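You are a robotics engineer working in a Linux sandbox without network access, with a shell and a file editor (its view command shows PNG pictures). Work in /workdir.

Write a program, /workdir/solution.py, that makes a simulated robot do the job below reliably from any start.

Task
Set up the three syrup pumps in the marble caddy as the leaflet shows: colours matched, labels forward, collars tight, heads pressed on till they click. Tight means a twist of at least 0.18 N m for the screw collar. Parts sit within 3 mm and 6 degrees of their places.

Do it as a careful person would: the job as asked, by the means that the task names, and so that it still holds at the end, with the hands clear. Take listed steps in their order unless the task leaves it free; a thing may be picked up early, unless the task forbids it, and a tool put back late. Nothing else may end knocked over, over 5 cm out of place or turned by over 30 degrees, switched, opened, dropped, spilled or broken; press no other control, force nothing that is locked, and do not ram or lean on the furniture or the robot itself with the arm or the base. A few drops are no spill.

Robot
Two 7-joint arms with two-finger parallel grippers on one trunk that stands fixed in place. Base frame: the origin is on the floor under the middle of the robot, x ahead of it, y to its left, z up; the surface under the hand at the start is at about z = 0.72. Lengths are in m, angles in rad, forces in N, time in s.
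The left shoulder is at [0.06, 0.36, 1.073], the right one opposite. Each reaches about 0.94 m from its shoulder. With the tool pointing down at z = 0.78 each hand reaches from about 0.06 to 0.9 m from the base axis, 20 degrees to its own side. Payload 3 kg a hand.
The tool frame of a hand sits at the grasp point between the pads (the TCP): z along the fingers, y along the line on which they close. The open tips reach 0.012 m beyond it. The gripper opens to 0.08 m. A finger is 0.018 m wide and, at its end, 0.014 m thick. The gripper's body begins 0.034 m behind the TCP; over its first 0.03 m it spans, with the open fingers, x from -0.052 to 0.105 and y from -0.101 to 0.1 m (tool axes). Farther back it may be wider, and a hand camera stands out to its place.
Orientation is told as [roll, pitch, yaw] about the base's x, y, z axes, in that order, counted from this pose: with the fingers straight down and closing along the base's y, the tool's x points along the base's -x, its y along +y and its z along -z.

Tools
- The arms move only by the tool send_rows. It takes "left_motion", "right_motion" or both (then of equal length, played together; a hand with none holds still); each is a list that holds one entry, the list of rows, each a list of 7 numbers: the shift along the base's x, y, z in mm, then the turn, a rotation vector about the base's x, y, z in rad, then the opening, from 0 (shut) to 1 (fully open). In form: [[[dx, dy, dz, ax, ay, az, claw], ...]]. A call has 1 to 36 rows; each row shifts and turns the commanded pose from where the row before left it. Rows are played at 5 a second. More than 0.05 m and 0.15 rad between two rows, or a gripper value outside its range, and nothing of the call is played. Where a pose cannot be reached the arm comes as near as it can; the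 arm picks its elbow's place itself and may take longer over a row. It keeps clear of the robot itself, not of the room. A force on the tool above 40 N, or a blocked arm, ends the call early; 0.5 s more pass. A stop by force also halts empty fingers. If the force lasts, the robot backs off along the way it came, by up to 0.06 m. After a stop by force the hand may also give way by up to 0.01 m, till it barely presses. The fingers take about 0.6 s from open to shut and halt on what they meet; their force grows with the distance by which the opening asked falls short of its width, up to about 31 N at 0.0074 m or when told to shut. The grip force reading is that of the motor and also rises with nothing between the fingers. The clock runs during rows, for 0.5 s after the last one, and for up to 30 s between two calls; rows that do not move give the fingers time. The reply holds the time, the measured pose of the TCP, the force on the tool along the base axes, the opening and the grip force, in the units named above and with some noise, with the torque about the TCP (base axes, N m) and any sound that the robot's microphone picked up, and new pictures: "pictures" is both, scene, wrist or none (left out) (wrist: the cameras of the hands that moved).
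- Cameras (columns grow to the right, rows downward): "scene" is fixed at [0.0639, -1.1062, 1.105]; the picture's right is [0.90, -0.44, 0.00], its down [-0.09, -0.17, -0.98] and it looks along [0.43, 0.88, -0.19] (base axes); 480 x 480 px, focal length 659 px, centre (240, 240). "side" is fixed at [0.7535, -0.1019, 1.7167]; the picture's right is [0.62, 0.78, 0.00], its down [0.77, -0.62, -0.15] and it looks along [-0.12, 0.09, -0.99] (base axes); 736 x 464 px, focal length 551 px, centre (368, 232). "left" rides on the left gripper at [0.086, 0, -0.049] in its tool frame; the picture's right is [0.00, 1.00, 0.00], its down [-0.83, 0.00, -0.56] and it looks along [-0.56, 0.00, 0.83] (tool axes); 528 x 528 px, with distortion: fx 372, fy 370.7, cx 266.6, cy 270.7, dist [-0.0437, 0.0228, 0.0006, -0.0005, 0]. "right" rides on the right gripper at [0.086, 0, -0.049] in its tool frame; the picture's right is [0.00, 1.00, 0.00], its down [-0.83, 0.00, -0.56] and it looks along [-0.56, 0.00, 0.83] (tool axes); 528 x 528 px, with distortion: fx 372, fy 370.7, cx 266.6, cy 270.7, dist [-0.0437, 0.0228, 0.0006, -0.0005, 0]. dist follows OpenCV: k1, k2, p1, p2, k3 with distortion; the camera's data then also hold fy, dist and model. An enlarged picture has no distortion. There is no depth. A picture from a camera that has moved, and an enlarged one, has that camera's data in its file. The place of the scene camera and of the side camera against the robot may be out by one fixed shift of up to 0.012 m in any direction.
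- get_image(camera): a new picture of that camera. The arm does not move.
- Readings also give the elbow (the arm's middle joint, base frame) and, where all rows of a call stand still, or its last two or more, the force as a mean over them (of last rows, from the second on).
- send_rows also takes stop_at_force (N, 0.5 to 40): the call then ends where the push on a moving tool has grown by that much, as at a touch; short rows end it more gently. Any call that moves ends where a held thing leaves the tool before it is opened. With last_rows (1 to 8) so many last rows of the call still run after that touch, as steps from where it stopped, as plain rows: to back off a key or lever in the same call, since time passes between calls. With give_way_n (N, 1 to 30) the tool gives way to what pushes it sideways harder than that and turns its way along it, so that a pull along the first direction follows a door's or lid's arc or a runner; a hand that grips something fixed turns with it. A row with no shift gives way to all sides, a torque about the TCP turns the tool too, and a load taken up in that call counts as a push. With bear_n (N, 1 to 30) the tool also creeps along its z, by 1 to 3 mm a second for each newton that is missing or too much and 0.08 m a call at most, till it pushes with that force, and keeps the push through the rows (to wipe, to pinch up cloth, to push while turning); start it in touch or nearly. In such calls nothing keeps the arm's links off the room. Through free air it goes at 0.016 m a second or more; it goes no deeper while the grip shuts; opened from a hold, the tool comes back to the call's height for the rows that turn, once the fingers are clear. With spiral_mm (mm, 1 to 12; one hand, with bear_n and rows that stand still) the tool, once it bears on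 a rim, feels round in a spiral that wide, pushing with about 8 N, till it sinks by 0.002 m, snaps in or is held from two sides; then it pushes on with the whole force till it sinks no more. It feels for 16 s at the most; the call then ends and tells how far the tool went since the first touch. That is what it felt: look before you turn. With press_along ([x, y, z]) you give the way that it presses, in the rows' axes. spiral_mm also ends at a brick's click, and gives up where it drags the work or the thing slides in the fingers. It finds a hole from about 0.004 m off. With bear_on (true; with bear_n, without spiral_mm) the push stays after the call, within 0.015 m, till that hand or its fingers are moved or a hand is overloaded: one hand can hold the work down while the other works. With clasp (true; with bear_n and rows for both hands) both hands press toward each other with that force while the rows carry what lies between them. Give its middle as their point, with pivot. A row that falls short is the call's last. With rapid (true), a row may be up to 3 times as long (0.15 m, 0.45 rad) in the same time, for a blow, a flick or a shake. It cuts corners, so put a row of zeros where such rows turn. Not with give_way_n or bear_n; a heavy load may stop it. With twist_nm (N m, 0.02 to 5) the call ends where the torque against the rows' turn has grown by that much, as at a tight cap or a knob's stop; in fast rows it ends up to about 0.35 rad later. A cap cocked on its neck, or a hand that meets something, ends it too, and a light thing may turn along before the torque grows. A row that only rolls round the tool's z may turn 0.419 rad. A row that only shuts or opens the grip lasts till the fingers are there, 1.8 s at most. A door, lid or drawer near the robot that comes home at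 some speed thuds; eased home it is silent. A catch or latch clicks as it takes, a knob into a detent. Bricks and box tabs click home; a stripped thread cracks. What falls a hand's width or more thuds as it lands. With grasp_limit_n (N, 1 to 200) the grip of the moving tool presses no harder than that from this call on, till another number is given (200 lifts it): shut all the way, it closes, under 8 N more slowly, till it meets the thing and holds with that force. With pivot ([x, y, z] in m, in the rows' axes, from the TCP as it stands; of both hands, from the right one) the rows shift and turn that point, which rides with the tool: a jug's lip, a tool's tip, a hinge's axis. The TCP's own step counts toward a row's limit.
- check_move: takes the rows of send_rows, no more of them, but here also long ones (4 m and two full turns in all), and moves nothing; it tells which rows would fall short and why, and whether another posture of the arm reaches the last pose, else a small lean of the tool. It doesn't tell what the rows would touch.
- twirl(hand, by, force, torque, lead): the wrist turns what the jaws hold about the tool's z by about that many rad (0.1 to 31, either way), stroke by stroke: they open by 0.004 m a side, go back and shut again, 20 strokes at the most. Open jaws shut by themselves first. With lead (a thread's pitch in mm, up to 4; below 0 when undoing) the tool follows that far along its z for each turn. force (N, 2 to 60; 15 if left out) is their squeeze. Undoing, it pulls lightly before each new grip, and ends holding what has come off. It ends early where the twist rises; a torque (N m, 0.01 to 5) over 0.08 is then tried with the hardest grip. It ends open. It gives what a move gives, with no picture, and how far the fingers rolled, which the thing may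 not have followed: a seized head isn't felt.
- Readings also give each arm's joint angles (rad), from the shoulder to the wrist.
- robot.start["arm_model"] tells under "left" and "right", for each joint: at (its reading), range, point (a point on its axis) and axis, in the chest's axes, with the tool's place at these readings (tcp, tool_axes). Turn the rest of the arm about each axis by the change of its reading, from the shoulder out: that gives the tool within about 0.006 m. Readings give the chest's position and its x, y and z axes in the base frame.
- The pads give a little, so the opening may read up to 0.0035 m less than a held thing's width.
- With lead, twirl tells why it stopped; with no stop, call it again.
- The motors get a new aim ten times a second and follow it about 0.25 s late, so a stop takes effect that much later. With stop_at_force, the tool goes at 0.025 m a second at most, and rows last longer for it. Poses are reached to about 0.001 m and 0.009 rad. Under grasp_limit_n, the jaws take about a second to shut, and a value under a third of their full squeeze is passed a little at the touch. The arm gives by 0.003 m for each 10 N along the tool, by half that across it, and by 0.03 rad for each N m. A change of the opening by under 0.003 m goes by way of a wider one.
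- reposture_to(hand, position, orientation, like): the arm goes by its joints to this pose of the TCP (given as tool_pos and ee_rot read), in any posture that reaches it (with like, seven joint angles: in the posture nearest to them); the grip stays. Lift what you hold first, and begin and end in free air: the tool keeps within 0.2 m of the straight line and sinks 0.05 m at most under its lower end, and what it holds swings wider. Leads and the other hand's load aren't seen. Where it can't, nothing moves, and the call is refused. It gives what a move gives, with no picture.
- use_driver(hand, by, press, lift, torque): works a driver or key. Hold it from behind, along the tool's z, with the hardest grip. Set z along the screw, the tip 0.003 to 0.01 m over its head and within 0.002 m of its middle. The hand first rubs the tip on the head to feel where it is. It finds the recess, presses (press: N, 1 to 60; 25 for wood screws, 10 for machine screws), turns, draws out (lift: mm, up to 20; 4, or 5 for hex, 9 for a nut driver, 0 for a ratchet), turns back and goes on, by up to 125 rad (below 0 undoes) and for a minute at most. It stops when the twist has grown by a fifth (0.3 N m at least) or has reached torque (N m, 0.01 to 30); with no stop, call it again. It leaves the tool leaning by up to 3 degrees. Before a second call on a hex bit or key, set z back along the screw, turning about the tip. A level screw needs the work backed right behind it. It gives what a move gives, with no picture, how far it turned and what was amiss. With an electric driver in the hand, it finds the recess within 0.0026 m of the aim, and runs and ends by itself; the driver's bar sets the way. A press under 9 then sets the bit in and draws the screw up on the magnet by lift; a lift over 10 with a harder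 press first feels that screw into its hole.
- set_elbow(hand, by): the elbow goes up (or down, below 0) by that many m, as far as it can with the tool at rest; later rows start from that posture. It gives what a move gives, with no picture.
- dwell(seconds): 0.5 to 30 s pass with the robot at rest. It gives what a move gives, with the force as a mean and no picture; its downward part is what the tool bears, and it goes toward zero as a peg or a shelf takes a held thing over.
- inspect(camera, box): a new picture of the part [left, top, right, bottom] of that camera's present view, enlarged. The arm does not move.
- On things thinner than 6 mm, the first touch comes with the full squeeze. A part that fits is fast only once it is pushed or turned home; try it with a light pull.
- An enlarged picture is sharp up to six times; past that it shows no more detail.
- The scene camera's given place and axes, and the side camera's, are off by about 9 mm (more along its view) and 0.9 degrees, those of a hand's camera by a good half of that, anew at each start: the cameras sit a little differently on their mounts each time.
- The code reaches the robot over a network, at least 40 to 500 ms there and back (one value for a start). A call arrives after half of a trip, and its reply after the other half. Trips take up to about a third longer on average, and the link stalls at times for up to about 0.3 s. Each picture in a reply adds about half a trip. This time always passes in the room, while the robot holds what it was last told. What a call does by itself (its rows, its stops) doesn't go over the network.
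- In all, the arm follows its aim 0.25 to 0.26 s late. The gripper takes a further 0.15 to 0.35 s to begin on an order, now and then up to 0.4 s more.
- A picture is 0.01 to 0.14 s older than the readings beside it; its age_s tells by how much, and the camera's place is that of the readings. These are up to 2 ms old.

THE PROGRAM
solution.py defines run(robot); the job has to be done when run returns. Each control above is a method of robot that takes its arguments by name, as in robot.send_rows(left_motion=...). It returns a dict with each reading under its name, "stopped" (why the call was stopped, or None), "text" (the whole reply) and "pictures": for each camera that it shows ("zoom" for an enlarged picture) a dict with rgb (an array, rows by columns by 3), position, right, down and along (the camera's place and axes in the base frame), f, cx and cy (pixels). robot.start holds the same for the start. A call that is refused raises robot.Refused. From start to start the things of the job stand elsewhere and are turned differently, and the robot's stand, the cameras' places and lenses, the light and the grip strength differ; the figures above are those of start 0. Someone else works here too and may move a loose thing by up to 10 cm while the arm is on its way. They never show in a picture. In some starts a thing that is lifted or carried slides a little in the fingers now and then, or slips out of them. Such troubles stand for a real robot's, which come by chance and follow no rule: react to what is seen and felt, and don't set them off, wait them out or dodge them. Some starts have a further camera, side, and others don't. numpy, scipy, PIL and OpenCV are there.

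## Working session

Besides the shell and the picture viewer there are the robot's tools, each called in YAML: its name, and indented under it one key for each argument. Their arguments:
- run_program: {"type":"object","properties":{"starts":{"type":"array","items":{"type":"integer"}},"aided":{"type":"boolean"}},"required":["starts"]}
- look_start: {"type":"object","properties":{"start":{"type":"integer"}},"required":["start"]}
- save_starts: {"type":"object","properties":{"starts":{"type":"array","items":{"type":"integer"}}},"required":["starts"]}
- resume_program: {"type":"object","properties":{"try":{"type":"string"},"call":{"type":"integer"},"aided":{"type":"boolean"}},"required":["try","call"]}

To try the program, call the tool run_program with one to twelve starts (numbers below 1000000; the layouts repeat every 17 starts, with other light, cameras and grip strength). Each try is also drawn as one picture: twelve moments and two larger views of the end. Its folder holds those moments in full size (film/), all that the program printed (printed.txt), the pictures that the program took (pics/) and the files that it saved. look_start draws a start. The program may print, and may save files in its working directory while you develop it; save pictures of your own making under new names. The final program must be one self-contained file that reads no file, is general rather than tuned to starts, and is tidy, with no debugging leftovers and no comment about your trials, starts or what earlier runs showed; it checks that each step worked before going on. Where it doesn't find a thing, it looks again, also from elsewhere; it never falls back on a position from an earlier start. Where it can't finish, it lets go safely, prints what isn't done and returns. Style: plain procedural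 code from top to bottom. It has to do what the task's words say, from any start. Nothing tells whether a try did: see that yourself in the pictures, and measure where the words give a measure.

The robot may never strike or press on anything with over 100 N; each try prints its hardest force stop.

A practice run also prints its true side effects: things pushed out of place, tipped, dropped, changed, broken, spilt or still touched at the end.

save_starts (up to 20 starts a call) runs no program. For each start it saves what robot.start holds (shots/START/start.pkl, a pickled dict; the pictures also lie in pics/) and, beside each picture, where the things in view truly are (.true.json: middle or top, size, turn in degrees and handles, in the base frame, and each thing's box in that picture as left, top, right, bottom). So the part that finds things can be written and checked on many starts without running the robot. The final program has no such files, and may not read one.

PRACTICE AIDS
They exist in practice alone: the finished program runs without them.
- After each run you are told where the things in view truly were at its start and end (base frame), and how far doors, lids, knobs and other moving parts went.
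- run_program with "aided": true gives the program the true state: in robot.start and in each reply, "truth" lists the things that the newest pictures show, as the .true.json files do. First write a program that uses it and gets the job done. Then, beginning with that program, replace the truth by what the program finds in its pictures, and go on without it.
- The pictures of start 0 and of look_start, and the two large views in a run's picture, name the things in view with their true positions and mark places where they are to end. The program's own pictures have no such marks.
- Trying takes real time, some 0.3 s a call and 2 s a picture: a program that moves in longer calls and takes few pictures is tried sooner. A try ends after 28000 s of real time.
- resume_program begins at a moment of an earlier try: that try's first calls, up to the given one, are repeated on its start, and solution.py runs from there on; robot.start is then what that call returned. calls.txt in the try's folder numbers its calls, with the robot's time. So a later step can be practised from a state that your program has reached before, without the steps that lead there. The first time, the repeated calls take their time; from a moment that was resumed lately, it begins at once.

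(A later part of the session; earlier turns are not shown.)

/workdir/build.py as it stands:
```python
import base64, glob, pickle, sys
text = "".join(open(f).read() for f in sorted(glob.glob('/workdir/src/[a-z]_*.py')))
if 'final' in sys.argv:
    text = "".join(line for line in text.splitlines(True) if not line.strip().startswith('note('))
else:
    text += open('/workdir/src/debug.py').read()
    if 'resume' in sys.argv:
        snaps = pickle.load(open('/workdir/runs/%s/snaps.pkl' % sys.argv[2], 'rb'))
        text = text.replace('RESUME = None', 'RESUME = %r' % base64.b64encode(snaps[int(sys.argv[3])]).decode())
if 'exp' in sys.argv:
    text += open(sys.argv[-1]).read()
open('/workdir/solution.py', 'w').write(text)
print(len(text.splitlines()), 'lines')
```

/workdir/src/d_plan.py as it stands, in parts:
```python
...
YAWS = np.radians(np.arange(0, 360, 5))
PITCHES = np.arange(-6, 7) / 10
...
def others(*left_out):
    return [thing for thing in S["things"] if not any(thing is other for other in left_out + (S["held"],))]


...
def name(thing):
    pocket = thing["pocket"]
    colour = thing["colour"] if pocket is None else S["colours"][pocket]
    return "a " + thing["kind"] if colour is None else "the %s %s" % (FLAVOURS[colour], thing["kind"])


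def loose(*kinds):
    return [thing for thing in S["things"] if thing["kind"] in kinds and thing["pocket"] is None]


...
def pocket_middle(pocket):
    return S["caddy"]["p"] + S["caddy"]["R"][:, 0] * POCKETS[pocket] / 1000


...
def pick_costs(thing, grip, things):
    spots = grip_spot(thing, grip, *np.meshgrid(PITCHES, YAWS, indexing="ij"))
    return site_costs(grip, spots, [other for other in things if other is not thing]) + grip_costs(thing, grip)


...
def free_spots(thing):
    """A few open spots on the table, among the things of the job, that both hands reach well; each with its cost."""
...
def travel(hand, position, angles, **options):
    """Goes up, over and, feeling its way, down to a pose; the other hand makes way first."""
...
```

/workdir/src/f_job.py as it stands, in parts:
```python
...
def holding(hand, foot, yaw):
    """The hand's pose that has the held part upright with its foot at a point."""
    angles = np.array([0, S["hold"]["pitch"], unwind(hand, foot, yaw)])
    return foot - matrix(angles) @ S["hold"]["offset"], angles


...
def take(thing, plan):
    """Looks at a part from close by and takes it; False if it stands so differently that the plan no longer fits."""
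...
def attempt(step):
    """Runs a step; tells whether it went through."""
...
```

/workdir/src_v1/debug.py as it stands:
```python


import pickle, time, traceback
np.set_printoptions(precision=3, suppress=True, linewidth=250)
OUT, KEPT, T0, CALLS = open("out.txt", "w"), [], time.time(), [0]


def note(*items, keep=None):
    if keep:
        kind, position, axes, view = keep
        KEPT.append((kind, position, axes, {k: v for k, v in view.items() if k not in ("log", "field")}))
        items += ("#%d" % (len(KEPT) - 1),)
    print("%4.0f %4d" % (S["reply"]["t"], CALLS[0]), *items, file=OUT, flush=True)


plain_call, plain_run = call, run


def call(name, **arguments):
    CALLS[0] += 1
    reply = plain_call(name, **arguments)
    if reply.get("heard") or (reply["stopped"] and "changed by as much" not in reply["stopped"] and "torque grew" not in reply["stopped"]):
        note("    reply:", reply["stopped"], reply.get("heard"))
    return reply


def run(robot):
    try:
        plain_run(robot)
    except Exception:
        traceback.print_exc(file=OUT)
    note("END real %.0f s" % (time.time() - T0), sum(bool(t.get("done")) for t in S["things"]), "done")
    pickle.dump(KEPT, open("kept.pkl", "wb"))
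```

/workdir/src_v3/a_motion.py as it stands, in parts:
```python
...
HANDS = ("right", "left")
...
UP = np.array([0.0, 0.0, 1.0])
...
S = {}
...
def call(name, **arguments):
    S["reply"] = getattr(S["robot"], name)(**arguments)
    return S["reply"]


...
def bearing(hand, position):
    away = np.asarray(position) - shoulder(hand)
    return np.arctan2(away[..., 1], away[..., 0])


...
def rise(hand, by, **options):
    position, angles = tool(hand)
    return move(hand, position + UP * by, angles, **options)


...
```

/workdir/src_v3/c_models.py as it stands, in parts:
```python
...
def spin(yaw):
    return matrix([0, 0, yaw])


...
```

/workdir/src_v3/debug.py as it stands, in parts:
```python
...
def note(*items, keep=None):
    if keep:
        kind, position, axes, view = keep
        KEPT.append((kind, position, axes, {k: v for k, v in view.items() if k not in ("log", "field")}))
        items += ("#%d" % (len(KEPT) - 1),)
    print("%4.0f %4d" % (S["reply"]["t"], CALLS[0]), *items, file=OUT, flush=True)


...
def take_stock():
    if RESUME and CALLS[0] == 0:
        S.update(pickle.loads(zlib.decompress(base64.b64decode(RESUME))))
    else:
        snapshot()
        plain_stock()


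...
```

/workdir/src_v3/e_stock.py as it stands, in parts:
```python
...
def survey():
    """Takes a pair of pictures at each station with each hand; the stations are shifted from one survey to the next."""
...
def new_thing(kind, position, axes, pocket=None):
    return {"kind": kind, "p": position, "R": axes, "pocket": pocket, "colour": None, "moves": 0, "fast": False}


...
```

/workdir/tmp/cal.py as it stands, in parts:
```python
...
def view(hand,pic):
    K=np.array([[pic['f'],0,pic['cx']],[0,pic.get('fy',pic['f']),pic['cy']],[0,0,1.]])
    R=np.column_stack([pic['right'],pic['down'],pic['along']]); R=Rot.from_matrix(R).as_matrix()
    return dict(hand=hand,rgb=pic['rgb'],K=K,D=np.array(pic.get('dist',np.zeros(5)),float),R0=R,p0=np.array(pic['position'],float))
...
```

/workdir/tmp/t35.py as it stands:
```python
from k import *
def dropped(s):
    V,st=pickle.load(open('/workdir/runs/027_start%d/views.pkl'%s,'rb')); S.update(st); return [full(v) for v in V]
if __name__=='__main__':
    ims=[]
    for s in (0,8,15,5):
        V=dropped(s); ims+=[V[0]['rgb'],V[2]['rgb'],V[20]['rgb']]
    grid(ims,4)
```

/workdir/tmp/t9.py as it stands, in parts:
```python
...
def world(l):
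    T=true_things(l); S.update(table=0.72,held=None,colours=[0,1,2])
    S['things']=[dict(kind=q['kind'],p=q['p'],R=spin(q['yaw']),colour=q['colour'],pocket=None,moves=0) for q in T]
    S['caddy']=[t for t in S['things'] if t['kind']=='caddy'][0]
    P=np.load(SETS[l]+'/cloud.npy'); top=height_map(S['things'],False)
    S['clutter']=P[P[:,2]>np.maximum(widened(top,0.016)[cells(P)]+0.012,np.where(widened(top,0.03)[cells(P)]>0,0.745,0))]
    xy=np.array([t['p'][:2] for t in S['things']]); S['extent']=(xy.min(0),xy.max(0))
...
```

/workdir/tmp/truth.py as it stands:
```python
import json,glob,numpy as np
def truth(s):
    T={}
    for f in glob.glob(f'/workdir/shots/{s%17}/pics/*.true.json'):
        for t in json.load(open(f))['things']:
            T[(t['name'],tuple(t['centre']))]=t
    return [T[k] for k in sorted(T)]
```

```bash
cd /workdir && grep -E "TROUBLE|reply|END|SLID|straighten|transfer|scene" runs/031_start14/out.txt | head -40; cat runs/031_start14/printed.txt | head; ls runs/031_start14 runs/031_start14/film
```

```text
 136   47 transfer the chocolate ring [ 0.387 -0.33   0.72 ] {'cost': 4.45, 'hand': 'right', 'pitch': 0.3, 'grip': 'rim', 'pick_yaw': 1.05, 'place_yaw': 1.05, 'spot': [0.39, -0.33, 0.72]}
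 218   70 transfer the caramel ring [0.418 0.055 0.72 ] {'cost': 4.46, 'hand': 'right', 'pitch': -0.3, 'grip': 'rim', 'pick_yaw': 1.13, 'place_yaw': 1.13, 'spot': [0.42, 0.05, 0.72]}
 262   89 transfer the chocolate ring [ 0.387 -0.33   0.72 ] {'cost': 5.24, 'hand': 'right', 'pitch': 0.5, 'grip': 'rim', 'pick_yaw': 1.13, 'place_yaw': 1.13, 'spot': [0.39, -0.33, 0.72]}
 299  105   SLID
 308  110 transfer the caramel ring [0.418 0.055 0.72 ] {'cost': 4.07, 'hand': 'right', 'pitch': -0.1, 'grip': 'rim', 'pick_yaw': 1.05, 'place_yaw': 1.05, 'spot': [0.42, 0.06, 0.72]}
 352  128 transfer the vanilla ring [0.468 0.133 0.72 ] {'cost': 0.04, 'hand': 'left', 'pitch': 0.0, 'grip': 'ring', 'pick_yaw': 6.2, 'place_yaw': 4.71, 'spot': [0.67, 0.25, 0.72]}
 414  150 transfer the caramel ring [0.418 0.056 0.72 ] {'cost': 0.07, 'hand': 'right', 'pitch': -0.1, 'grip': 'ring', 'pick_yaw': 2.27, 'place_yaw': 0.09, 'spot': [0.82, -0.24, 0.72]}
 475  172 transfer the chocolate ring [ 0.389 -0.334  0.72 ] {'cost': 8.86, 'hand': 'left', 'pitch': -0.3, 'grip': 'rim', 'pick_yaw': 4.71, 'place_yaw': 4.97, 'spot': [0.76, 0.24, 0.72]}
 521  178   straighten [1.016, -0.054, 0.089, 2.096, 0.087, 0.965, -0.51] None
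 563  193   SLID
 710  244 transfer the caramel bottle [ 0.757 -0.052  0.72 ] {'cost': 0.46, 'hand': 'right', 'pitch': -0.1, 'grip': 'bottle', 'pick_yaw': 0.61, 'place_yaw': 0.61, 'spot': [0.39, -0.03, 0.72]}
 777  258     reply: stopped in row 12 (right hand): the held thing left the tool; the commanded pose is now the measured one None
 777  258 TROUBLE stopped in row 12 (right hand): the held thing left the tool; the commanded pose is now the measured one
 778  259   scene 0.0 (array([ 0.488, -0.035,  0.918]), array([ 0.   , -0.106,  0.611])) #30
 911  305 TROUBLE a bottle is not to be seen
 942  306   scene 0.0796 (array([0.744, 0.235, 1.071]), array([-0.001,  0.454, -2.802])) #31
1030  336   straighten [0.079, 0.138, -0.016, 1.784, -0.003, 1.419, -0.035] None
1089  357 TROUBLE a bottle is not to be seen
1120  358   scene 0.0796 (array([0.799, 0.326, 1.069]), array([-0.003,  0.45 , -3.2  ])) #32
1138  364   straighten [0.105, 0.14, 0.028, 1.782, 0.017, 1.419, 0.126] None
1268  409 TROUBLE a bottle is not to be seen
1299  410   scene 0.0796 (array([0.791, 0.265, 1.069]), array([ 0.001,  0.447, -3.099])) #33
1440  459 TROUBLE a bottle is not to be seen
1472  460   scene 0.0796 (array([0.772, 0.285, 1.069]), array([ 0.   ,  0.452, -2.998])) #34
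1487  465   straighten [0.106, 0.126, 0.108, 1.808, 0.089, 1.384, 0.489] None
1560  490   straighten [0.119, 0.122, 0.164, 1.813, 0.093, 1.377, 0.559] None
1619  511 TROUBLE a bottle is not to be seen
1650  512   scene 0.0796 (array([0.745, 0.237, 1.071]), array([-0.006,  0.452, -2.796])) #35
1660  515 END real 1562 s cpu 443 0 done
stopped in row 12 (right hand): the held thing left the tool; the commanded pose is now the measured one
a bottle is not to be seen
a bottle is not to be seen
a bottle is not to be seen
a bottle is not to be seen
a bottle is not to be seen
not done: the bottle in pocket 1
not done: the bottle in pocket 2
not done: the bottle in pocket 3
not done: the ring in pocket 1
runs/031_start14:
calls.txt
film
film.png
kept.pkl
out.txt
pics
printed.txt
snaps.pkl
solution.py

runs/031_start14/film:
00_0s.png
01_39s.png
02_93s.png
03_167s.png
04_235s.png
05_373s.png
06_525s.png
07_824s.png
08_993s.png
09_1180s.png
10_1472s.png
11_1661s.png
```

```bash
cd /workdir && (export OMP_NUM_THREADS=1 OPENBLAS_NUM_THREADS=1; cd tmp; python t9.py 0 1 2 3 4 5 6 7 8 > t9a.txt 2>&1 & python t9.py 9 10 11 12 13 14 15 16 > t9b.txt 2>&1 &) ; for f in runs/*/out.txt; do if grep -q "reply: .*held thing left\|has slipped out" $f; then echo "== $f: $(grep END $f)"; grep -B12 -m3 "reply: .*held thing left\|has slipped out" $f | grep -E "transfer|held thing|slipped" | cut -c1-130; grep "scene" $f | head -2| cut -c1-150; fi; done
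```

```text
== runs/019_start36/out.txt: 1753  490 END real 3064 s 9 done
 630  173 transfer the chocolate ring [0.436 0.101 0.72 ] {'cost': -0.4, 'hand': 'left', 'pitch': 0.0, 'grip': 'ring', 'pick_yaw':
 668  182     reply: stopped in row 8 (left hand): the held thing left the tool; the commanded pose is now the measured one thud
 671  183   scene 0.0001 (array([0.591, 0.162, 0.909]), array([-0.005,  0.   , -1.14 ])) #31
1517  434   scene 0.0337 (array([0.655, 0.013, 0.919]), array([-0.001,  0.021, -0.958])) #82
== runs/019_start39/out.txt: 1538  522 END real 3002 s 7 done
 243   66 transfer the caramel bottle [0.474 0.17  0.719] {'cost': 0.13, 'hand': 'left', 'pitch': 0.0, 'grip': 'bottle', 'pick_yaw
 295   78     reply: stopped in row 1 (left hand): the held thing left the tool; the commanded pose is now the measured one None
 297   79   scene 0.0 (array([0.473, 0.17 , 0.911]), array([-0.009, -0.004, -0.265])) #6
1508  510   scene 0.0128 (array([ 0.673, -0.062,  0.994]), array([-0.003,  0.   , -1.396])) #80
== runs/024_start52/out.txt: 2064  874 END real 2844 s cpu 385 15 done
 342  121 transfer the chocolate ring [0.831 0.023 0.72 ] {'cost': 8.96, 'hand': 'left', 'pitch': 0.4, 'grip': 'ring', 'pick_yaw':
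 380  133     reply: stopped in row 8 (left hand): the held thing left the tool; the commanded pose is now the measured one None
 382  134   scene 0.0 (array([0.601, 0.144, 0.755]), array([ 0.002,  0.396, -3.491])) #18
 702  262   scene 0.0243 (array([0.708, 0.172, 0.889]), array([-0.003, -0.007, -2.701])) #38
== runs/027_start5/out.txt:  762  270 END real 1099 s cpu 135 0 done
 338  114     reply: stopped in row 6 (right hand): the held thing left the tool; the commanded pose is now the measured one None
 236   71   scene 0.0506 (array([ 0.759, -0.035,  0.757]), array([-0.004,  0.098,  2.789])) #4
 340  115   scene 0.0002 (array([ 0.541, -0.185,  0.873]), array([ 0.002, -0.002,  1.049])) #11
== runs/029_start15/out.txt: 1132  456 END real 1363 s cpu 303 5 done
 756  309 transfer a fallen pump [0.317 0.276 0.72 ] {'cost': 19.34, 'hand': 'right', 'pitch': 0.2, 'grip': 'fallen pump', 'pick_y
 829  325     reply: stopped in row 17 (right hand): the held thing left the tool; the commanded pose is now the measured one thud
 830  326   scene 0.0001 (array([0.501, 0.038, 1.029]), array([-0.007, -0.909,  1.251])) #36
== runs/030_start69/out.txt: 2070  939 END real 2379 s cpu 337 15 done
 710  275 transfer the chocolate bottle [0.448 0.307 0.72 ] {'cost': -0.35, 'hand': 'left', 'pitch': 0.0, 'grip': 'bottle', 'pick_
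 737  289     reply: stopped in row 2 (left hand): the held thing left the tool; the commanded pose is now the measured one None
 365  136   scene 0.0539 (array([0.831, 0.022, 0.749]), array([-0.003,  0.4  , -3.489])) #18
 734  287   scene 0.024 (array([0.449, 0.307, 0.858]), array([ 0.   , -0.001, -0.   ])) #39
== runs/031_start12/out.txt: 1107  401 END real 1105 s cpu 321 6 done
 528  157 transfer the chocolate bottle [0.766 0.105 0.72 ] {'cost': 0.27, 'hand': 'left', 'pitch': -0.1, 'grip': 'bottle', 'pick_
 568  171     reply: stopped in row 1 (left hand): the held thing left the tool; the commanded pose is now the measured one None
 213   56   scene 0.0538 (array([ 0.475, -0.013,  0.748]), array([-0.004,  0.307,  1.576])) #2
 569  172   scene 0.0001 (array([0.767, 0.104, 0.916]), array([ 0.   , -0.1  , -1.229])) #16
== runs/031_start14/out.txt: 1660  515 END real 1562 s cpu 443 0 done
 710  244 transfer the caramel bottle [ 0.757 -0.052  0.72 ] {'cost': 0.46, 'hand': 'right', 'pitch': -0.1, 'grip': 'bottle', 'pic
 777  258     reply: stopped in row 12 (right hand): the held thing left the tool; the commanded pose is now the measured one None
 778  259   scene 0.0 (array([ 0.488, -0.035,  0.918]), array([ 0.   , -0.106,  0.611])) #30
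 942  306   scene 0.0796 (array([0.744, 0.235, 1.071]), array([-0.001,  0.454, -2.802])) #31
```

```bash
cd /workdir && cat > tmp/x4.py <<'EOF'


def drop_part(thing, rng, n):
    kind = thing["kind"]
    picks = pick_costs(thing, kind, others()) + (PITCHES[:, None] / 0.3) ** 2
    h, i, j = np.unravel_index(picks.argmin(), picks.shape)
    if picks.min() > 6:
        return
    plan = {"hand": HANDS[h], "pitch": PITCHES[i], "grip": kind, "pick_yaw": YAWS[j]}
    if not (take(thing, plan) or take(thing, plan)):
        return
    hand = HANDS[h]
    spot = free_spots(dict(thing, kind="ring", p=np.array([0.5, 0, 0.72])))[0][0]
    height = (0.075, 0.075, 0.17)[n]
    way = spin(rng.uniform(0, 6.28))[:, 0]
    speed = (0.03, 0.018, 0.018)[n]
    position, angles = holding(hand, spot + UP * height - way * speed * 4, bearing(hand, spot))
    travel(hand, position, angles)
    width = S["reply"][hand + "_gripper_width"]
    S["claw"][hand] = 0.9
    reply = call("send_rows", **{hand + "_motion": [[[*(way * speed * 1000).tolist(), 0, 0, 0, 0.0 if n < 1 else S["claw"][hand]] for n in range(6)]]}, pictures="none")
    note("DROP", name(thing), spot, height, speed, reply["stopped"], reply.get("heard"))
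    call("dwell", seconds=2.0)
    S["held"] = None
    rise(hand, 0.08)
    S["things"].append(new_thing("bottle", spot + way * 0.08, np.eye(3)))
    S["things"].append(new_thing("bottle", spot - way * 0.04, np.eye(3)))
    thing.update(p=spot + way * 0.02, R=np.eye(3))


def do_job():
    take_stock()
    rng = np.random.default_rng(int(S["reply"]["t"] * 100))
    for n, thing in enumerate(loose("bottle")):
        try:
            drop_part(thing, rng, n)
        except Trouble as trouble:
            note("TROUBLE", trouble)
            attempt(put_back)
            attempt(withdraw)
    views = survey()
    pickle.dump(([{k: v for k, v in view.items() if k not in ("log", "field")} for view in views], {k: v for k, v in S.items() if k not in ("robot", "reply")}), open("views.pkl", "wb"))
EOF
python build.py exp tmp/x4.py; sleep 200; cat tmp/t9a.txt tmp/t9b.txt
```

```text
1668 lines
Traceback (most recent call last):
  File "/workdir/tmp/t9.py", line 23, in <module>
    world(l); t0=time.time(); out=simulate()
                                  ~~~~~~~~^^
  File "/workdir/tmp/t9.py", line 19, in simulate
    while loose(kind): out+=apply(*next_transfer(kind))
                                   ~~~~~~~~~~~~~^^^^^^
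  File "/workdir/src/d_plan.py", line 332, in next_transfer
    part, plan = fallen_plan(loose(FALLEN)[0]) if kind == "pump" and loose(FALLEN) else standing_plan(kind)
                                                                                        ~~~~~~~~~~~~~^^^^^^
  File "/workdir/src/d_plan.py", line 319, in standing_plan
    plans = {(i, pocket): direct_plan(parts[i], pocket, picks[i], costs) for (i, pocket), costs in seats.items()}
                          ~~~~~~~~~~~^^^^^^^^^^^^^^^^^^^^^^^^^^^^^^^^^^^
  File "/workdir/src/d_plan.py", line 233, in direct_plan
    total[HANDS.index(S["hand"] or "right")] -= 0.4
                      ~^^^^^^^^
KeyError: 'hand'
Traceback (most recent call last):
  File "/workdir/tmp/t9.py", line 23, in <module>
    world(l); t0=time.time(); out=simulate()
                                  ~~~~~~~~^^
  File "/workdir/tmp/t9.py", line 19, in simulate
    while loose(kind): out+=apply(*next_transfer(kind))
                                   ~~~~~~~~~~~~~^^^^^^
  File "/workdir/src/d_plan.py", line 332, in next_transfer
    part, plan = fallen_plan(loose(FALLEN)[0]) if kind == "pump" and loose(FALLEN) else standing_plan(kind)
                                                                                        ~~~~~~~~~~~~~^^^^^^
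  File "/workdir/src/d_plan.py", line 319, in standing_plan
    plans = {(i, pocket): direct_plan(parts[i], pocket, picks[i], costs) for (i, pocket), costs in seats.items()}
                          ~~~~~~~~~~~^^^^^^^^^^^^^^^^^^^^^^^^^^^^^^^^^^^
  File "/workdir/src/d_plan.py", line 233, in direct_plan
    total[HANDS.index(S["hand"] or "right")] -= 0.4
                      ~^^^^^^^^
KeyError: 'hand'
```

```bash
cd /workdir && sed -i 's/S.update(table=0.72,held=None,colours=\[0,1,2\])/S.update(table=0.72,held=None,hand=None,colours=[0,1,2])/' tmp/t9.py && (export OMP_NUM_THREADS=1 OPENBLAS_NUM_THREADS=1; cd tmp; nohup python t9.py 0 1 2 3 4 5 6 7 8 9 10 11 12 13 14 15 16 > t9a.txt 2>&1 &)
```

```text
(no output)
```

run_program:
  starts: [14,15,8]
  aided: true

```text
start 14: the program ran to its end; ended at 445 s after 153 calls; force stops 0; side effects: none; picture: runs/032_start14/film.png
truly, at the start (base frame, m): marble syrup caddy middle [0.655, -0.055, 0.737], turned -90.0 degrees; square chocolate bottle middle [0.558, 0.049, 0.784], turned 16.0 degrees; brown neck ring middle [0.386, -0.329, 0.724], turned -154.0 degrees; syrup pump middle [0.604, 0.173, 0.801], turned -89.0 degrees; square caramel bottle middle [0.757, -0.052, 0.784], turned 28.0 degrees; orange neck ring middle [0.418, 0.055, 0.724], turned -79.0 degrees; syrup pump middle [0.669, 0.174, 0.801], turned -89.0 degrees; square vanilla bottle middle [0.766, 0.044, 0.784], turned -67.0 degrees; yellow neck ring middle [0.468, 0.133, 0.724], turned 132.0 degrees; syrup pump middle [0.734, 0.175, 0.801], turned -89.0 degrees; screw collar middle [0.551, -0.252, 0.729], turned -73.0 degrees; pump head middle [0.597, -0.328, 0.732], turned 165.0 degrees; screw collar middle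 [0.774, -0.149, 0.729], turned 91.0 degrees; pump head middle [0.487, -0.175, 0.732], turned -167.0 degrees; screw collar middle [0.576, -0.056, 0.729], turned 47.0 degrees; pump head middle [0.692, -0.336, 0.732], turned -52.0 degrees
truly, at the end (base frame, m): marble syrup caddy middle [0.655, -0.055, 0.737], turned -90.0 degrees; square chocolate bottle middle [0.388, -0.04, 0.784], turned -33.0 degrees; brown neck ring middle [0.386, -0.329, 0.724], turned -154.0 degrees; syrup pump middle [0.604, 0.173, 0.801], turned -89.0 degrees; square caramel bottle middle [0.417, 0.132, 0.784], turned 55.0 degrees; orange neck ring middle [0.418, 0.055, 0.724], turned -79.0 degrees; syrup pump middle [0.669, 0.174, 0.801], turned -89.0 degrees; square vanilla bottle middle [0.474, 0.034, 0.784], turned -79.0 degrees; yellow neck ring middle [0.468, 0.133, 0.724], turned 132.0 degrees; syrup pump middle [0.734, 0.175, 0.801], turned -89.0 degrees; screw collar middle [0.551, -0.252, 0.729], turned -73.0 degrees; pump head middle [0.597, -0.328, 0.732], turned 165.0 degrees; screw collar middle [0.774, -0.149, 0.729], turned 91.0 degrees; pump head middle [0.487, -0.175, 0.732], turned -167.0 degrees; screw collar middle [0.576, -0.056, 0.729], turned 47.0 degrees; pump head middle [0.692, -0.336, 0.732], turned -52.0 degrees
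not done: the bottle in pocket 1
not done: the bottle in pocket 2
not done: the bottle in pocket 3
not done: the ring in pocket 1
not done: the ring in pocket 2
not done: the ring in pocket 3
not done: the pump in pocket 1
not done: the pump in pocket 2
not done: the pump in pocket 3
not done: the collar in pocket 1
not done: the collar in pocket 2
not done: the collar in pocket 3
not done: the head in pocket 1
not done: the head in pocket 2
not done: the head in pocket 3

start 15: the program ran to its end; ended at 485 s after 172 calls; force stops 0; side effects: none; picture: runs/032_start15/film.png
truly, at the start (base frame, m): marble syrup caddy middle [0.619, -0.014, 0.737], turned -92.0 degrees; square chocolate bottle middle [0.73, 0.031, 0.784], turned 96.0 degrees; brown neck ring middle [0.471, 0.184, 0.724], turned 91.0 degrees; syrup pump middle [0.552, 0.252, 0.801], turned -92.0 degrees; square caramel bottle middle [0.737, -0.036, 0.784], turned 171.0 degrees; orange neck ring middle [0.745, -0.125, 0.724], turned 137.0 degrees; syrup pump middle [0.617, 0.25, 0.801], turned -92.0 degrees; square vanilla bottle middle [0.43, 0.0, 0.784], turned -90.0 degrees; yellow neck ring middle [0.524, 0.044, 0.724], turned 24.0 degrees; syrup pump middle [0.682, 0.247, 0.801], turned -92.0 degrees; screw collar middle [0.672, -0.183, 0.729], turned 17.0 degrees; pump head middle [0.362, -0.054, 0.732], turned -90.0 degrees; screw collar middle [0.765, -0.211, 0.729], turned -157.0 degrees; pump head middle [0.505, -0.172, 0.732], turned 13.0 degrees; screw collar middle [0.605, -0.215, 0.729], turned -90.0 degrees; pump head middle [0.852, -0.299, 0.732], turned 60.0 degrees
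truly, at the end (base frame, m): marble syrup caddy middle [0.619, -0.014, 0.737], turned -92.0 degrees; square chocolate bottle middle [0.496, -0.11, 0.743], turned -163.0 degrees; brown neck ring middle [0.471, 0.184, 0.724], turned 91.0 degrees; syrup pump middle [0.552, 0.252, 0.801], turned -92.0 degrees; square caramel bottle middle [0.482, 0.096, 0.784], turned 161.0 degrees; orange neck ring middle [0.745, -0.125, 0.724], turned 137.0 degrees; syrup pump middle [0.617, 0.25, 0.801], turned -92.0 degrees; square vanilla bottle middle [0.365, -0.113, 0.743], turned -30.0 degrees; yellow neck ring middle [0.524, 0.044, 0.724], turned 24.0 degrees; syrup pump middle [0.682, 0.247, 0.801], turned -92.0 degrees; screw collar middle [0.672, -0.183, 0.729], turned 17.0 degrees; pump head middle [0.335, -0.062, 0.732], turned -84.0 degrees; screw collar middle [0.765, -0.211, 0.729], turned -157.0 degrees; pump head middle [0.522, -0.185, 0.732], turned 7.0 degrees; screw collar middle [0.605, -0.215, 0.729], turned -90.0 degrees; pump head middle [0.852, -0.299, 0.732], turned 60.0 degrees
not done: the bottle in pocket 1
not done: the bottle in pocket 2
not done: the bottle in pocket 3
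not done: the ring in pocket 1
not done: the ring in pocket 2
not done: the ring in pocket 3
not done: the pump in pocket 1
not done: the pump in pocket 2
not done: the pump in pocket 3
not done: the collar in pocket 1
not done: the collar in pocket 2
not done: the collar in pocket 3
not done: the head in pocket 1
not done: the head in pocket 2
not done: the head in pocket 3

start 8: the program ran to its end; ended at 427 s after 154 calls; force stops 0; side effects: none; picture: runs/032_start8/film.png
truly, at the start (base frame, m): marble syrup caddy middle [0.629, -0.034, 0.737], turned -94.0 degrees; square chocolate bottle middle [0.764, 0.027, 0.784], turned -132.0 degrees; brown neck ring middle [0.52, -0.012, 0.724], turned -66.0 degrees; syrup pump middle [0.497, 0.197, 0.801], turned -91.0 degrees; square caramel bottle middle [0.395, -0.016, 0.784], turned -69.0 degrees; orange neck ring middle [0.63, -0.259, 0.724], turned -22.0 degrees; syrup pump middle [0.562, 0.197, 0.801], turned -91.0 degrees; square vanilla bottle middle [0.408, 0.122, 0.784], turned 117.0 degrees; yellow neck ring middle [0.75, -0.146, 0.724], turned -160.0 degrees; syrup pump middle [0.627, 0.196, 0.801], turned -91.0 degrees; screw collar middle [0.522, -0.197, 0.729], turned 86.0 degrees; pump head middle [0.448, -0.304, 0.732], turned 60.0 degrees; screw collar middle [0.599, -0.344, 0.729], turned 105.0 degrees; pump head middle [0.751, -0.284, 0.732], turned 165.0 degrees; screw collar middle [0.715, -0.353, 0.729], turned 12.0 degrees; pump head middle [0.434, -0.106, 0.732], turned -11.0 degrees
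truly, at the end (base frame, m): marble syrup caddy middle [0.629, -0.034, 0.737], turned -94.0 degrees; square chocolate bottle middle [0.488, 0.034, 0.784], turned -135.0 degrees; brown neck ring middle [0.52, -0.012, 0.724], turned -66.0 degrees; syrup pump middle [0.497, 0.197, 0.801], turned -91.0 degrees; square caramel bottle middle [0.398, 0.103, 0.784], turned -105.0 degrees; orange neck ring middle [0.63, -0.259, 0.724], turned -22.0 degrees; syrup pump middle [0.562, 0.197, 0.801], turned -91.0 degrees; square vanilla bottle middle [0.454, -0.176, 0.784], turned 137.0 degrees; yellow neck ring middle [0.75, -0.146, 0.724], turned -160.0 degrees; syrup pump middle [0.627, 0.196, 0.801], turned -91.0 degrees; screw collar middle [0.522, -0.197, 0.729], turned 86.0 degrees; pump head middle [0.448, -0.304, 0.732], turned 60.0 degrees; screw collar middle [0.599, -0.344, 0.729], turned 105.0 degrees; pump head middle [0.751, -0.284, 0.732], turned 165.0 degrees; screw collar middle [0.715, -0.353, 0.729], turned 12.0 degrees; pump head middle [0.434, -0.106, 0.732], turned -11.0 degrees
not done: the bottle in pocket 1
not done: the bottle in pocket 2
not done: the bottle in pocket 3
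not done: the ring in pocket 1
not done: the ring in pocket 2
not done: the ring in pocket 3
not done: the pump in pocket 1
not done: the pump in pocket 2
not done: the pump in pocket 3
not done: the collar in pocket 1
not done: the collar in pocket 2
not done: the collar in pocket 3
not done: the head in pocket 1
not done: the head in pocket 2
not done: the head in pocket 3
```

```bash
cd /workdir && grep -h DROP runs/032_*/out.txt; cat tmp/t9a.txt; cat tmp/lib.py; cat tmp/k.py; cat tmp/t41.py
```

```text
 207   65 DROP the chocolate bottle [ 0.417 -0.1    0.72 ] 0.075 0.03 None None
 255   87 DROP the vanilla bottle [0.507 0.02  0.72 ] 0.075 0.018 None None
 300  105 DROP the caramel bottle [0.387 0.14  0.72 ] 0.17 0.018 None thud
 252   81 DROP the chocolate bottle [ 0.375 -0.153  0.72 ] 0.075 0.03 None None
 296  100 DROP the caramel bottle [0.445 0.097 0.72 ] 0.075 0.018 None None
 340  120 DROP the vanilla bottle [0.435 0.007 0.72 ] 0.17 0.018 None thud
 214   70 DROP the vanilla bottle [ 0.395 -0.202  0.72 ] 0.075 0.03 None None
 247   87 DROP the chocolate bottle [0.495 0.078 0.72 ] 0.075 0.018 None None
 289  106 DROP the caramel bottle [0.395 0.108 0.72 ] 0.17 0.018 None thud
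0 32s  |B -0.3 0.6l-1 1.1 |R -0.2r+1 0.2 0.3 |P 1.3l-1 0.5 0.5 |C -0.4 -0.4 0.1 |H -0.3 -0.3 1.0r-2
1 65s  <r 4.2l+4 @0.45,0.04> <b 1.3l-2 @0.41,0.13> <b 2.6 @0.41,-0.11> <r 6.7l+5 @0.53,0.01> <c 3.0l+2 @0.58,-0.11> |B -0.2 0.1 0.1 |R 0.0 0.0 -0.4 |P 0.5 0.5 0.5 |C 0.0 -0.4 0.5r-2 |H 0.2 1.5l-1 <h 1.9r-3 @0.55,-0.11> 0.1
2 72s  <b 2.4r-2 @0.41,0.19> <c 2.4 @0.53,-0.02> |B 0.1 0.0 0.0 |R 0.0 1.4l-2 1.6 |P 0.2l+1 0.5 0.5 |C -0.4 -0.2r-1 1.7l-1 |H 0.1r+1 -0.4 1.3
3 79s  |B <b 2.8 @0.41,0.09> 2.1r-3 1.8l-2 2.0r-1 |R 2.5r-3 0.4r-1 <r 3.8r-1 @0.50,-0.10> 2.0l-2 |P 3.5l-3 2.2l-2 4.3r-3 |C 1.8l-2 0.4r-1 <c 9.3r+6 @0.62,-0.05> 2.1r-3 |H 2.0r-3 2.5l-2 0.4r-1
4 133s  <b 1.1r-2 @0.41,-0.14> <h 3.6r-1 @0.41,0.06> |B -0.3 -0.4 0.2 |R -0.4 -0.4 1.2 |P 0.7 0.5 1.5 |C -0.4 0.1 0.1 |H -0.3 4.0r-1 <s 8.0r-4 @0.46,-0.21> -0.4
5 47s  <c 2.2r+2 @0.48,-0.04> |B 0.1 -0.1r-1 0.6 |R -0.4 -0.4 0.1 |P 0.6 0.5 1.6l-2 |C -0.4 -0.4 0.1 |H -0.3 -0.3 <s 6.5r-1 @0.48,-0.20> -0.4
6 57s  <h 4.0r+2 @0.52,0.10> <r 2.9r+4 @0.42,0.18> <c 2.6r+2 @0.41,-0.27> |B -0.3 <b 3.4l-4 @0.41,-0.08> -0.4 <b 4.3l+4 @0.41,-0.08> -0.4 |R -0.4 0.0 0.1 |P 0.5 0.9l-2 3.3l-3 |C -0.4 -0.4 -0.1r-1 |H -0.4 -0.3 -0.3
7 54s  <h 1.6r-2 @0.41,-0.03> <c 2.3l-1 @0.41,-0.19> <r 4.3r+3 @0.41,-0.11> |B -0.4 0.1 0.9 |R -0.4 0.4r-1 1.1 |P 1.1l-1 0.5 0.5 |C -0.4 -0.4 0.4r-1 |H -0.3 0.8r-1 0.4r+1
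8 36s  |B -0.2 -0.4 0.8l-1 |R -0.4 -0.4 0.1 |P 0.6 0.5 0.5 |C -0.4 0.4r-1 2.0r-2 |H -0.4 -0.4 -0.3
import sys,glob,pickle,time,os
for f in sorted(glob.glob('/workdir/src/[a-z]_*.py')): exec(compile(open(f).read(),f,'exec'))
from truth import truth
def note(*a,keep=None): print(*a)
np.set_printoptions(precision=2,suppress=True,linewidth=220)
SETS={int(d.split('start')[1])%17:d for d in glob.glob('/workdir/runs/01[234]_start*')}
def load(l):
    d=SETS[l]; S['mount']={h:np.zeros(6) for h in HANDS}; c=d+'/mount.pkl'
    if os.path.exists(c): S['mount']=pickle.load(open(c,'rb'))
    V=[make_view(h,{'pictures':{h:pic},h+'_tool_pos':p,h+'_ee_rot':a,h+'_gripper_width':0.08}) for h,pic,p,a,q,e in pickle.load(open(d+'/log.pkl','rb'))]
    if not os.path.exists(c):
        t=time.time(); ok=calibrate(V); pickle.dump(S['mount'],open(c,'wb')); print(l,ok,'%.1f'%(time.time()-t),S['mount']['right']*1000,S['mount']['left']*1000)
    return V
def save(f,im): cv2.imwrite(f,np.ascontiguousarray(im[...,::-1]))
def grid(ims,cols,f='/workdir/tmp/a.png'):
    ims=list(ims)
    while len(ims)%cols: ims.append(ims[0]*0)
    save(f,np.vstack([np.hstack(ims[i:i+cols]) for i in range(0,len(ims),cols)]))
def true_things(l):
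    T=[]
    for t in truth(l):
        n=t['name']; k=[w for w in ('caddy','bottle','ring','collar','head','pump') if w in n][0]
        p=np.array(t['centre'],float); p[2]-=t['size'][2]/2; y=np.radians(t['yaw'])
        if k=='head': p[:2]-=0.0125*np.array([np.sin(y),-np.cos(y)])
        c=[i for i,w in enumerate((('choc','brown'),('caramel','orange'),('vanilla','yellow'))) if any(q in n for q in w)]
        T.append(dict(kind=k,p=p,yaw=y,colour=c[0] if c else None))
    return T
X0=np.array([-1.79,-1.11,1.77,2.25,-1.84,-5.47,1.45,1.97,10.57,2.16,-6.48,-9.24])/1000
def old(run,i,w=0.08):
    tag,h,pic,(p,R)=pickle.load(open('/workdir/runs/%s_start0/log.pkl'%run,'rb'))[i]
    S['mount']={'left':X0[:6],'right':X0[6:]}
    return make_view(h,{'pictures':{h:pic},h+'_tool_pos':p,h+'_ee_rot':Rotation.from_matrix(R).as_euler('xyz'),h+'_gripper_width':w})
def overlay(v,items,size=500,half=None,gain=True):
    px=[edge_pixels(m,p,R,v)[1] for m,p,R in items]; a=np.vstack(px)
    if not len(a): return np.zeros((size,size,3),np.uint8)
    c=(a.min(0)+a.max(0))/2; h=half or (a.max(0)-a.min(0)).max()/2*1.25+4; k=size/2/h
    im=cv2.warpAffine(v['rgb'],np.array([[k,0,size/2-k*c[0]],[0,k,size/2-k*c[1]]]),(size,size),flags=cv2.INTER_CUBIC)
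    if gain: im=np.clip(255*(im/np.percentile(im,99.5))**0.7,0,255).astype(np.uint8)
    for q,col in zip(px,[(0,255,0),(255,0,255),(0,255,255),(255,0,0)]*4):
        for u in (q-c)*k+size/2: cv2.circle(im,(int(u[0]*16),int(u[1]*16)),16,col,-1,cv2.LINE_AA,4)
    return im
import sys; sys.path.insert(0,'/workdir/tmp')
from lib import *
def kept(run):
    K=pickle.load(open(glob.glob('/workdir/runs/%s*/kept.pkl'%run)[0],'rb'))
    return K
def full(v):
    v=dict(v); v['log']=cv2.GaussianBlur(np.log(v['rgb'].astype(np.float32)+10),(0,0),0.7); v['field']=edge_field(v['log']); return v
from t35 import *
import lib
TR={0:[(0.36,0.13),(0.525,-0.299),(0.562,0.034)],8:[(0.399,-0.295),(0.496,0.029)],15:[(0.323,0.225),(0.55,0.003),(0.341,0.07)],5:[(0.525,-0.129),(0.398,0.081),(0.495,-0.333)]}
ims=[]
for s in map(int,sys.argv[1:]):
    V=dropped(s); S['reply']={'t':0}; S['things']=[S['caddy']]; t0=time.time()
    find('bottle',3,V[::2]); n=find('pump',3,V[::2]); t0=time.time(); print(s,n,find(FALLEN,n,V[::2]),'%.0f s'%(time.time()-t0))
    for t in loose(FALLEN):
        mid=t['p']-t['R'][:,1]*0.057; print('   ',mid*1000,'%.0f'%np.degrees(heading(t['R'])),min(np.linalg.norm(mid[:2]-q) for q in TR[s])*1000)
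        v=max(V,key=lambda v:len(edge_pixels(MODELS[FALLEN],t['p'],t['R'],v)[0])-300*np.linalg.norm(v['p']-mid))
        ims.append(overlay(v,[(MODELS[FALLEN],t['p'],t['R'])],400))
grid(ims,3,'/workdir/tmp/%s.png'%('a' if sys.argv[1]=='0' else 'b'))
```

View /workdir/runs/032_start15/film.png

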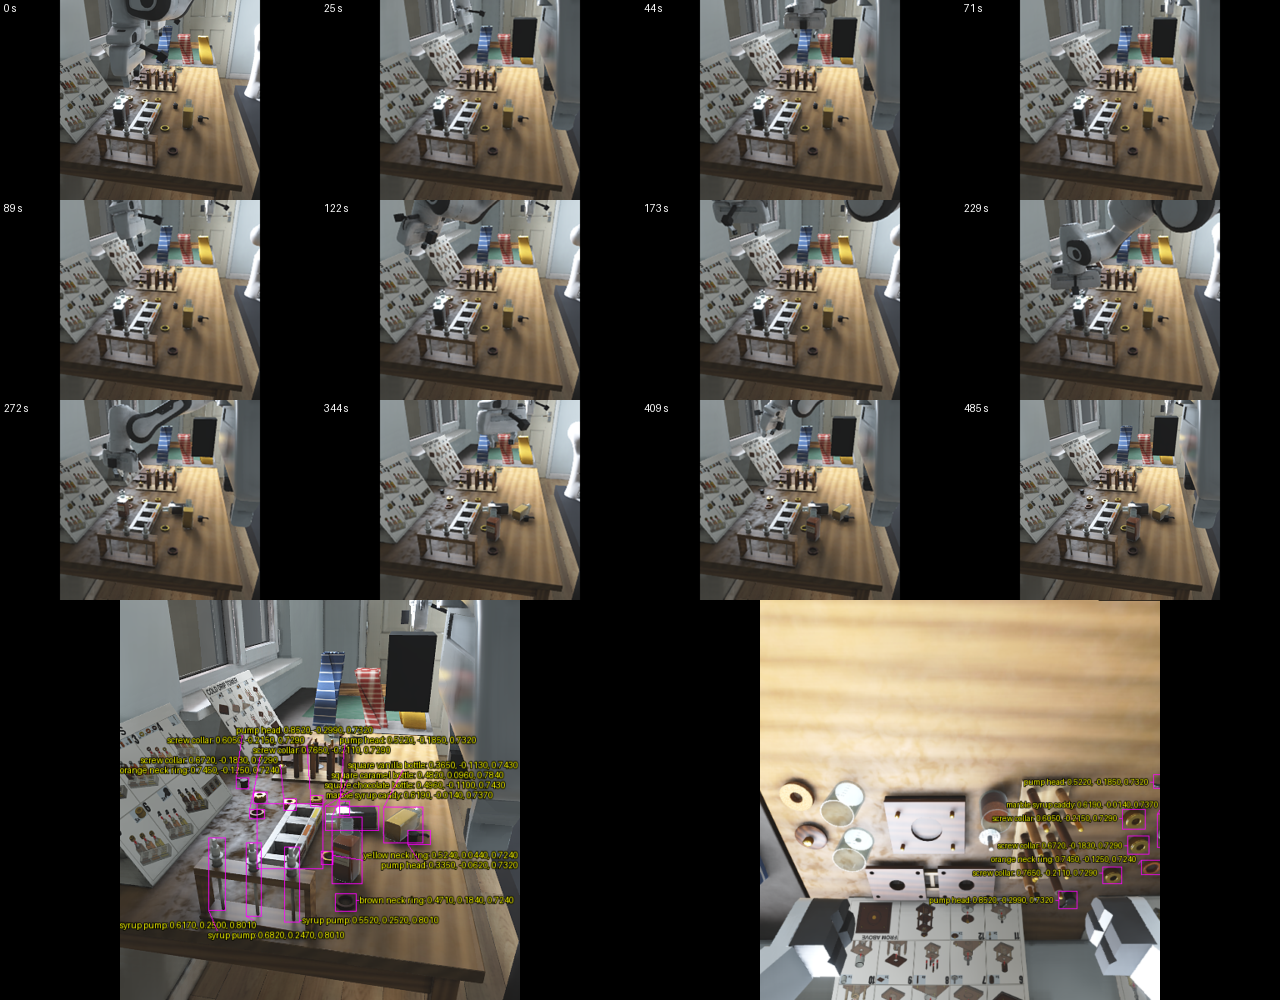

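```bash
cd /workdir && python - <<'EOF'
s=open('tmp/x4.py').read()
s=s.replace('''    spot = free_spots(dict(thing, kind="ring", p=np.array([0.5, 0, 0.72])))[0][0]
    height = (0.075, 0.075, 0.17)[n]
    way = spin(rng.uniform(0, 6.28))[:, 0]
    speed = (0.03, 0.018, 0.018)[n]
''','''    w0 = S["reply"][hand + "_force"]
    note("WEIGHT", call("dwell", seconds=1.5)[hand + "_force"])
    side = np.sign((thing["p"] - S["caddy"]["p"]) @ S["caddy"]["R"][:, 1])
    spot = pocket_middle(n) + S["caddy"]["R"][:, 1] * side * rng.uniform(0.025, 0.08) + S["caddy"]["R"][:, 0] * rng.uniform(-0.03, 0.03)
    height = 0.075
    way = (pocket_middle(n) - thing["p"]) * [1, 1, 0]
    way /= np.linalg.norm(way)
    speed = rng.uniform(0.005, 0.02)
''')
s=s.replace('''    S["things"].append(new_thing("bottle", spot + way * 0.08, np.eye(3)))
    S["things"].append(new_thing("bottle", spot - way * 0.04, np.eye(3)))
    thing.update(p=spot + way * 0.02, R=np.eye(3))
''','''    thing.update(p=spot + way * 0.02 + UP * 0.02, R=np.eye(3))
''')
s=s.replace('''    take_stock()
''','''    take_stock()
    note("EMPTY", [call("dwell", seconds=1.5)[hand + "_force"] for hand in HANDS])
''')
open('tmp/x5.py','w').write(s)
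EOF
python build.py exp tmp/x5.py; cat tmp/t35.py | head -20
```

```text
1671 lines
from k import *
def dropped(s):
    V,st=pickle.load(open('/workdir/runs/027_start%d/views.pkl'%s,'rb')); S.update(st); return [full(v) for v in V]
if __name__=='__main__':
    ims=[]
    for s in (0,8,15,5):
        V=dropped(s); ims+=[V[0]['rgb'],V[2]['rgb'],V[20]['rgb']]
    grid(ims,4)
```

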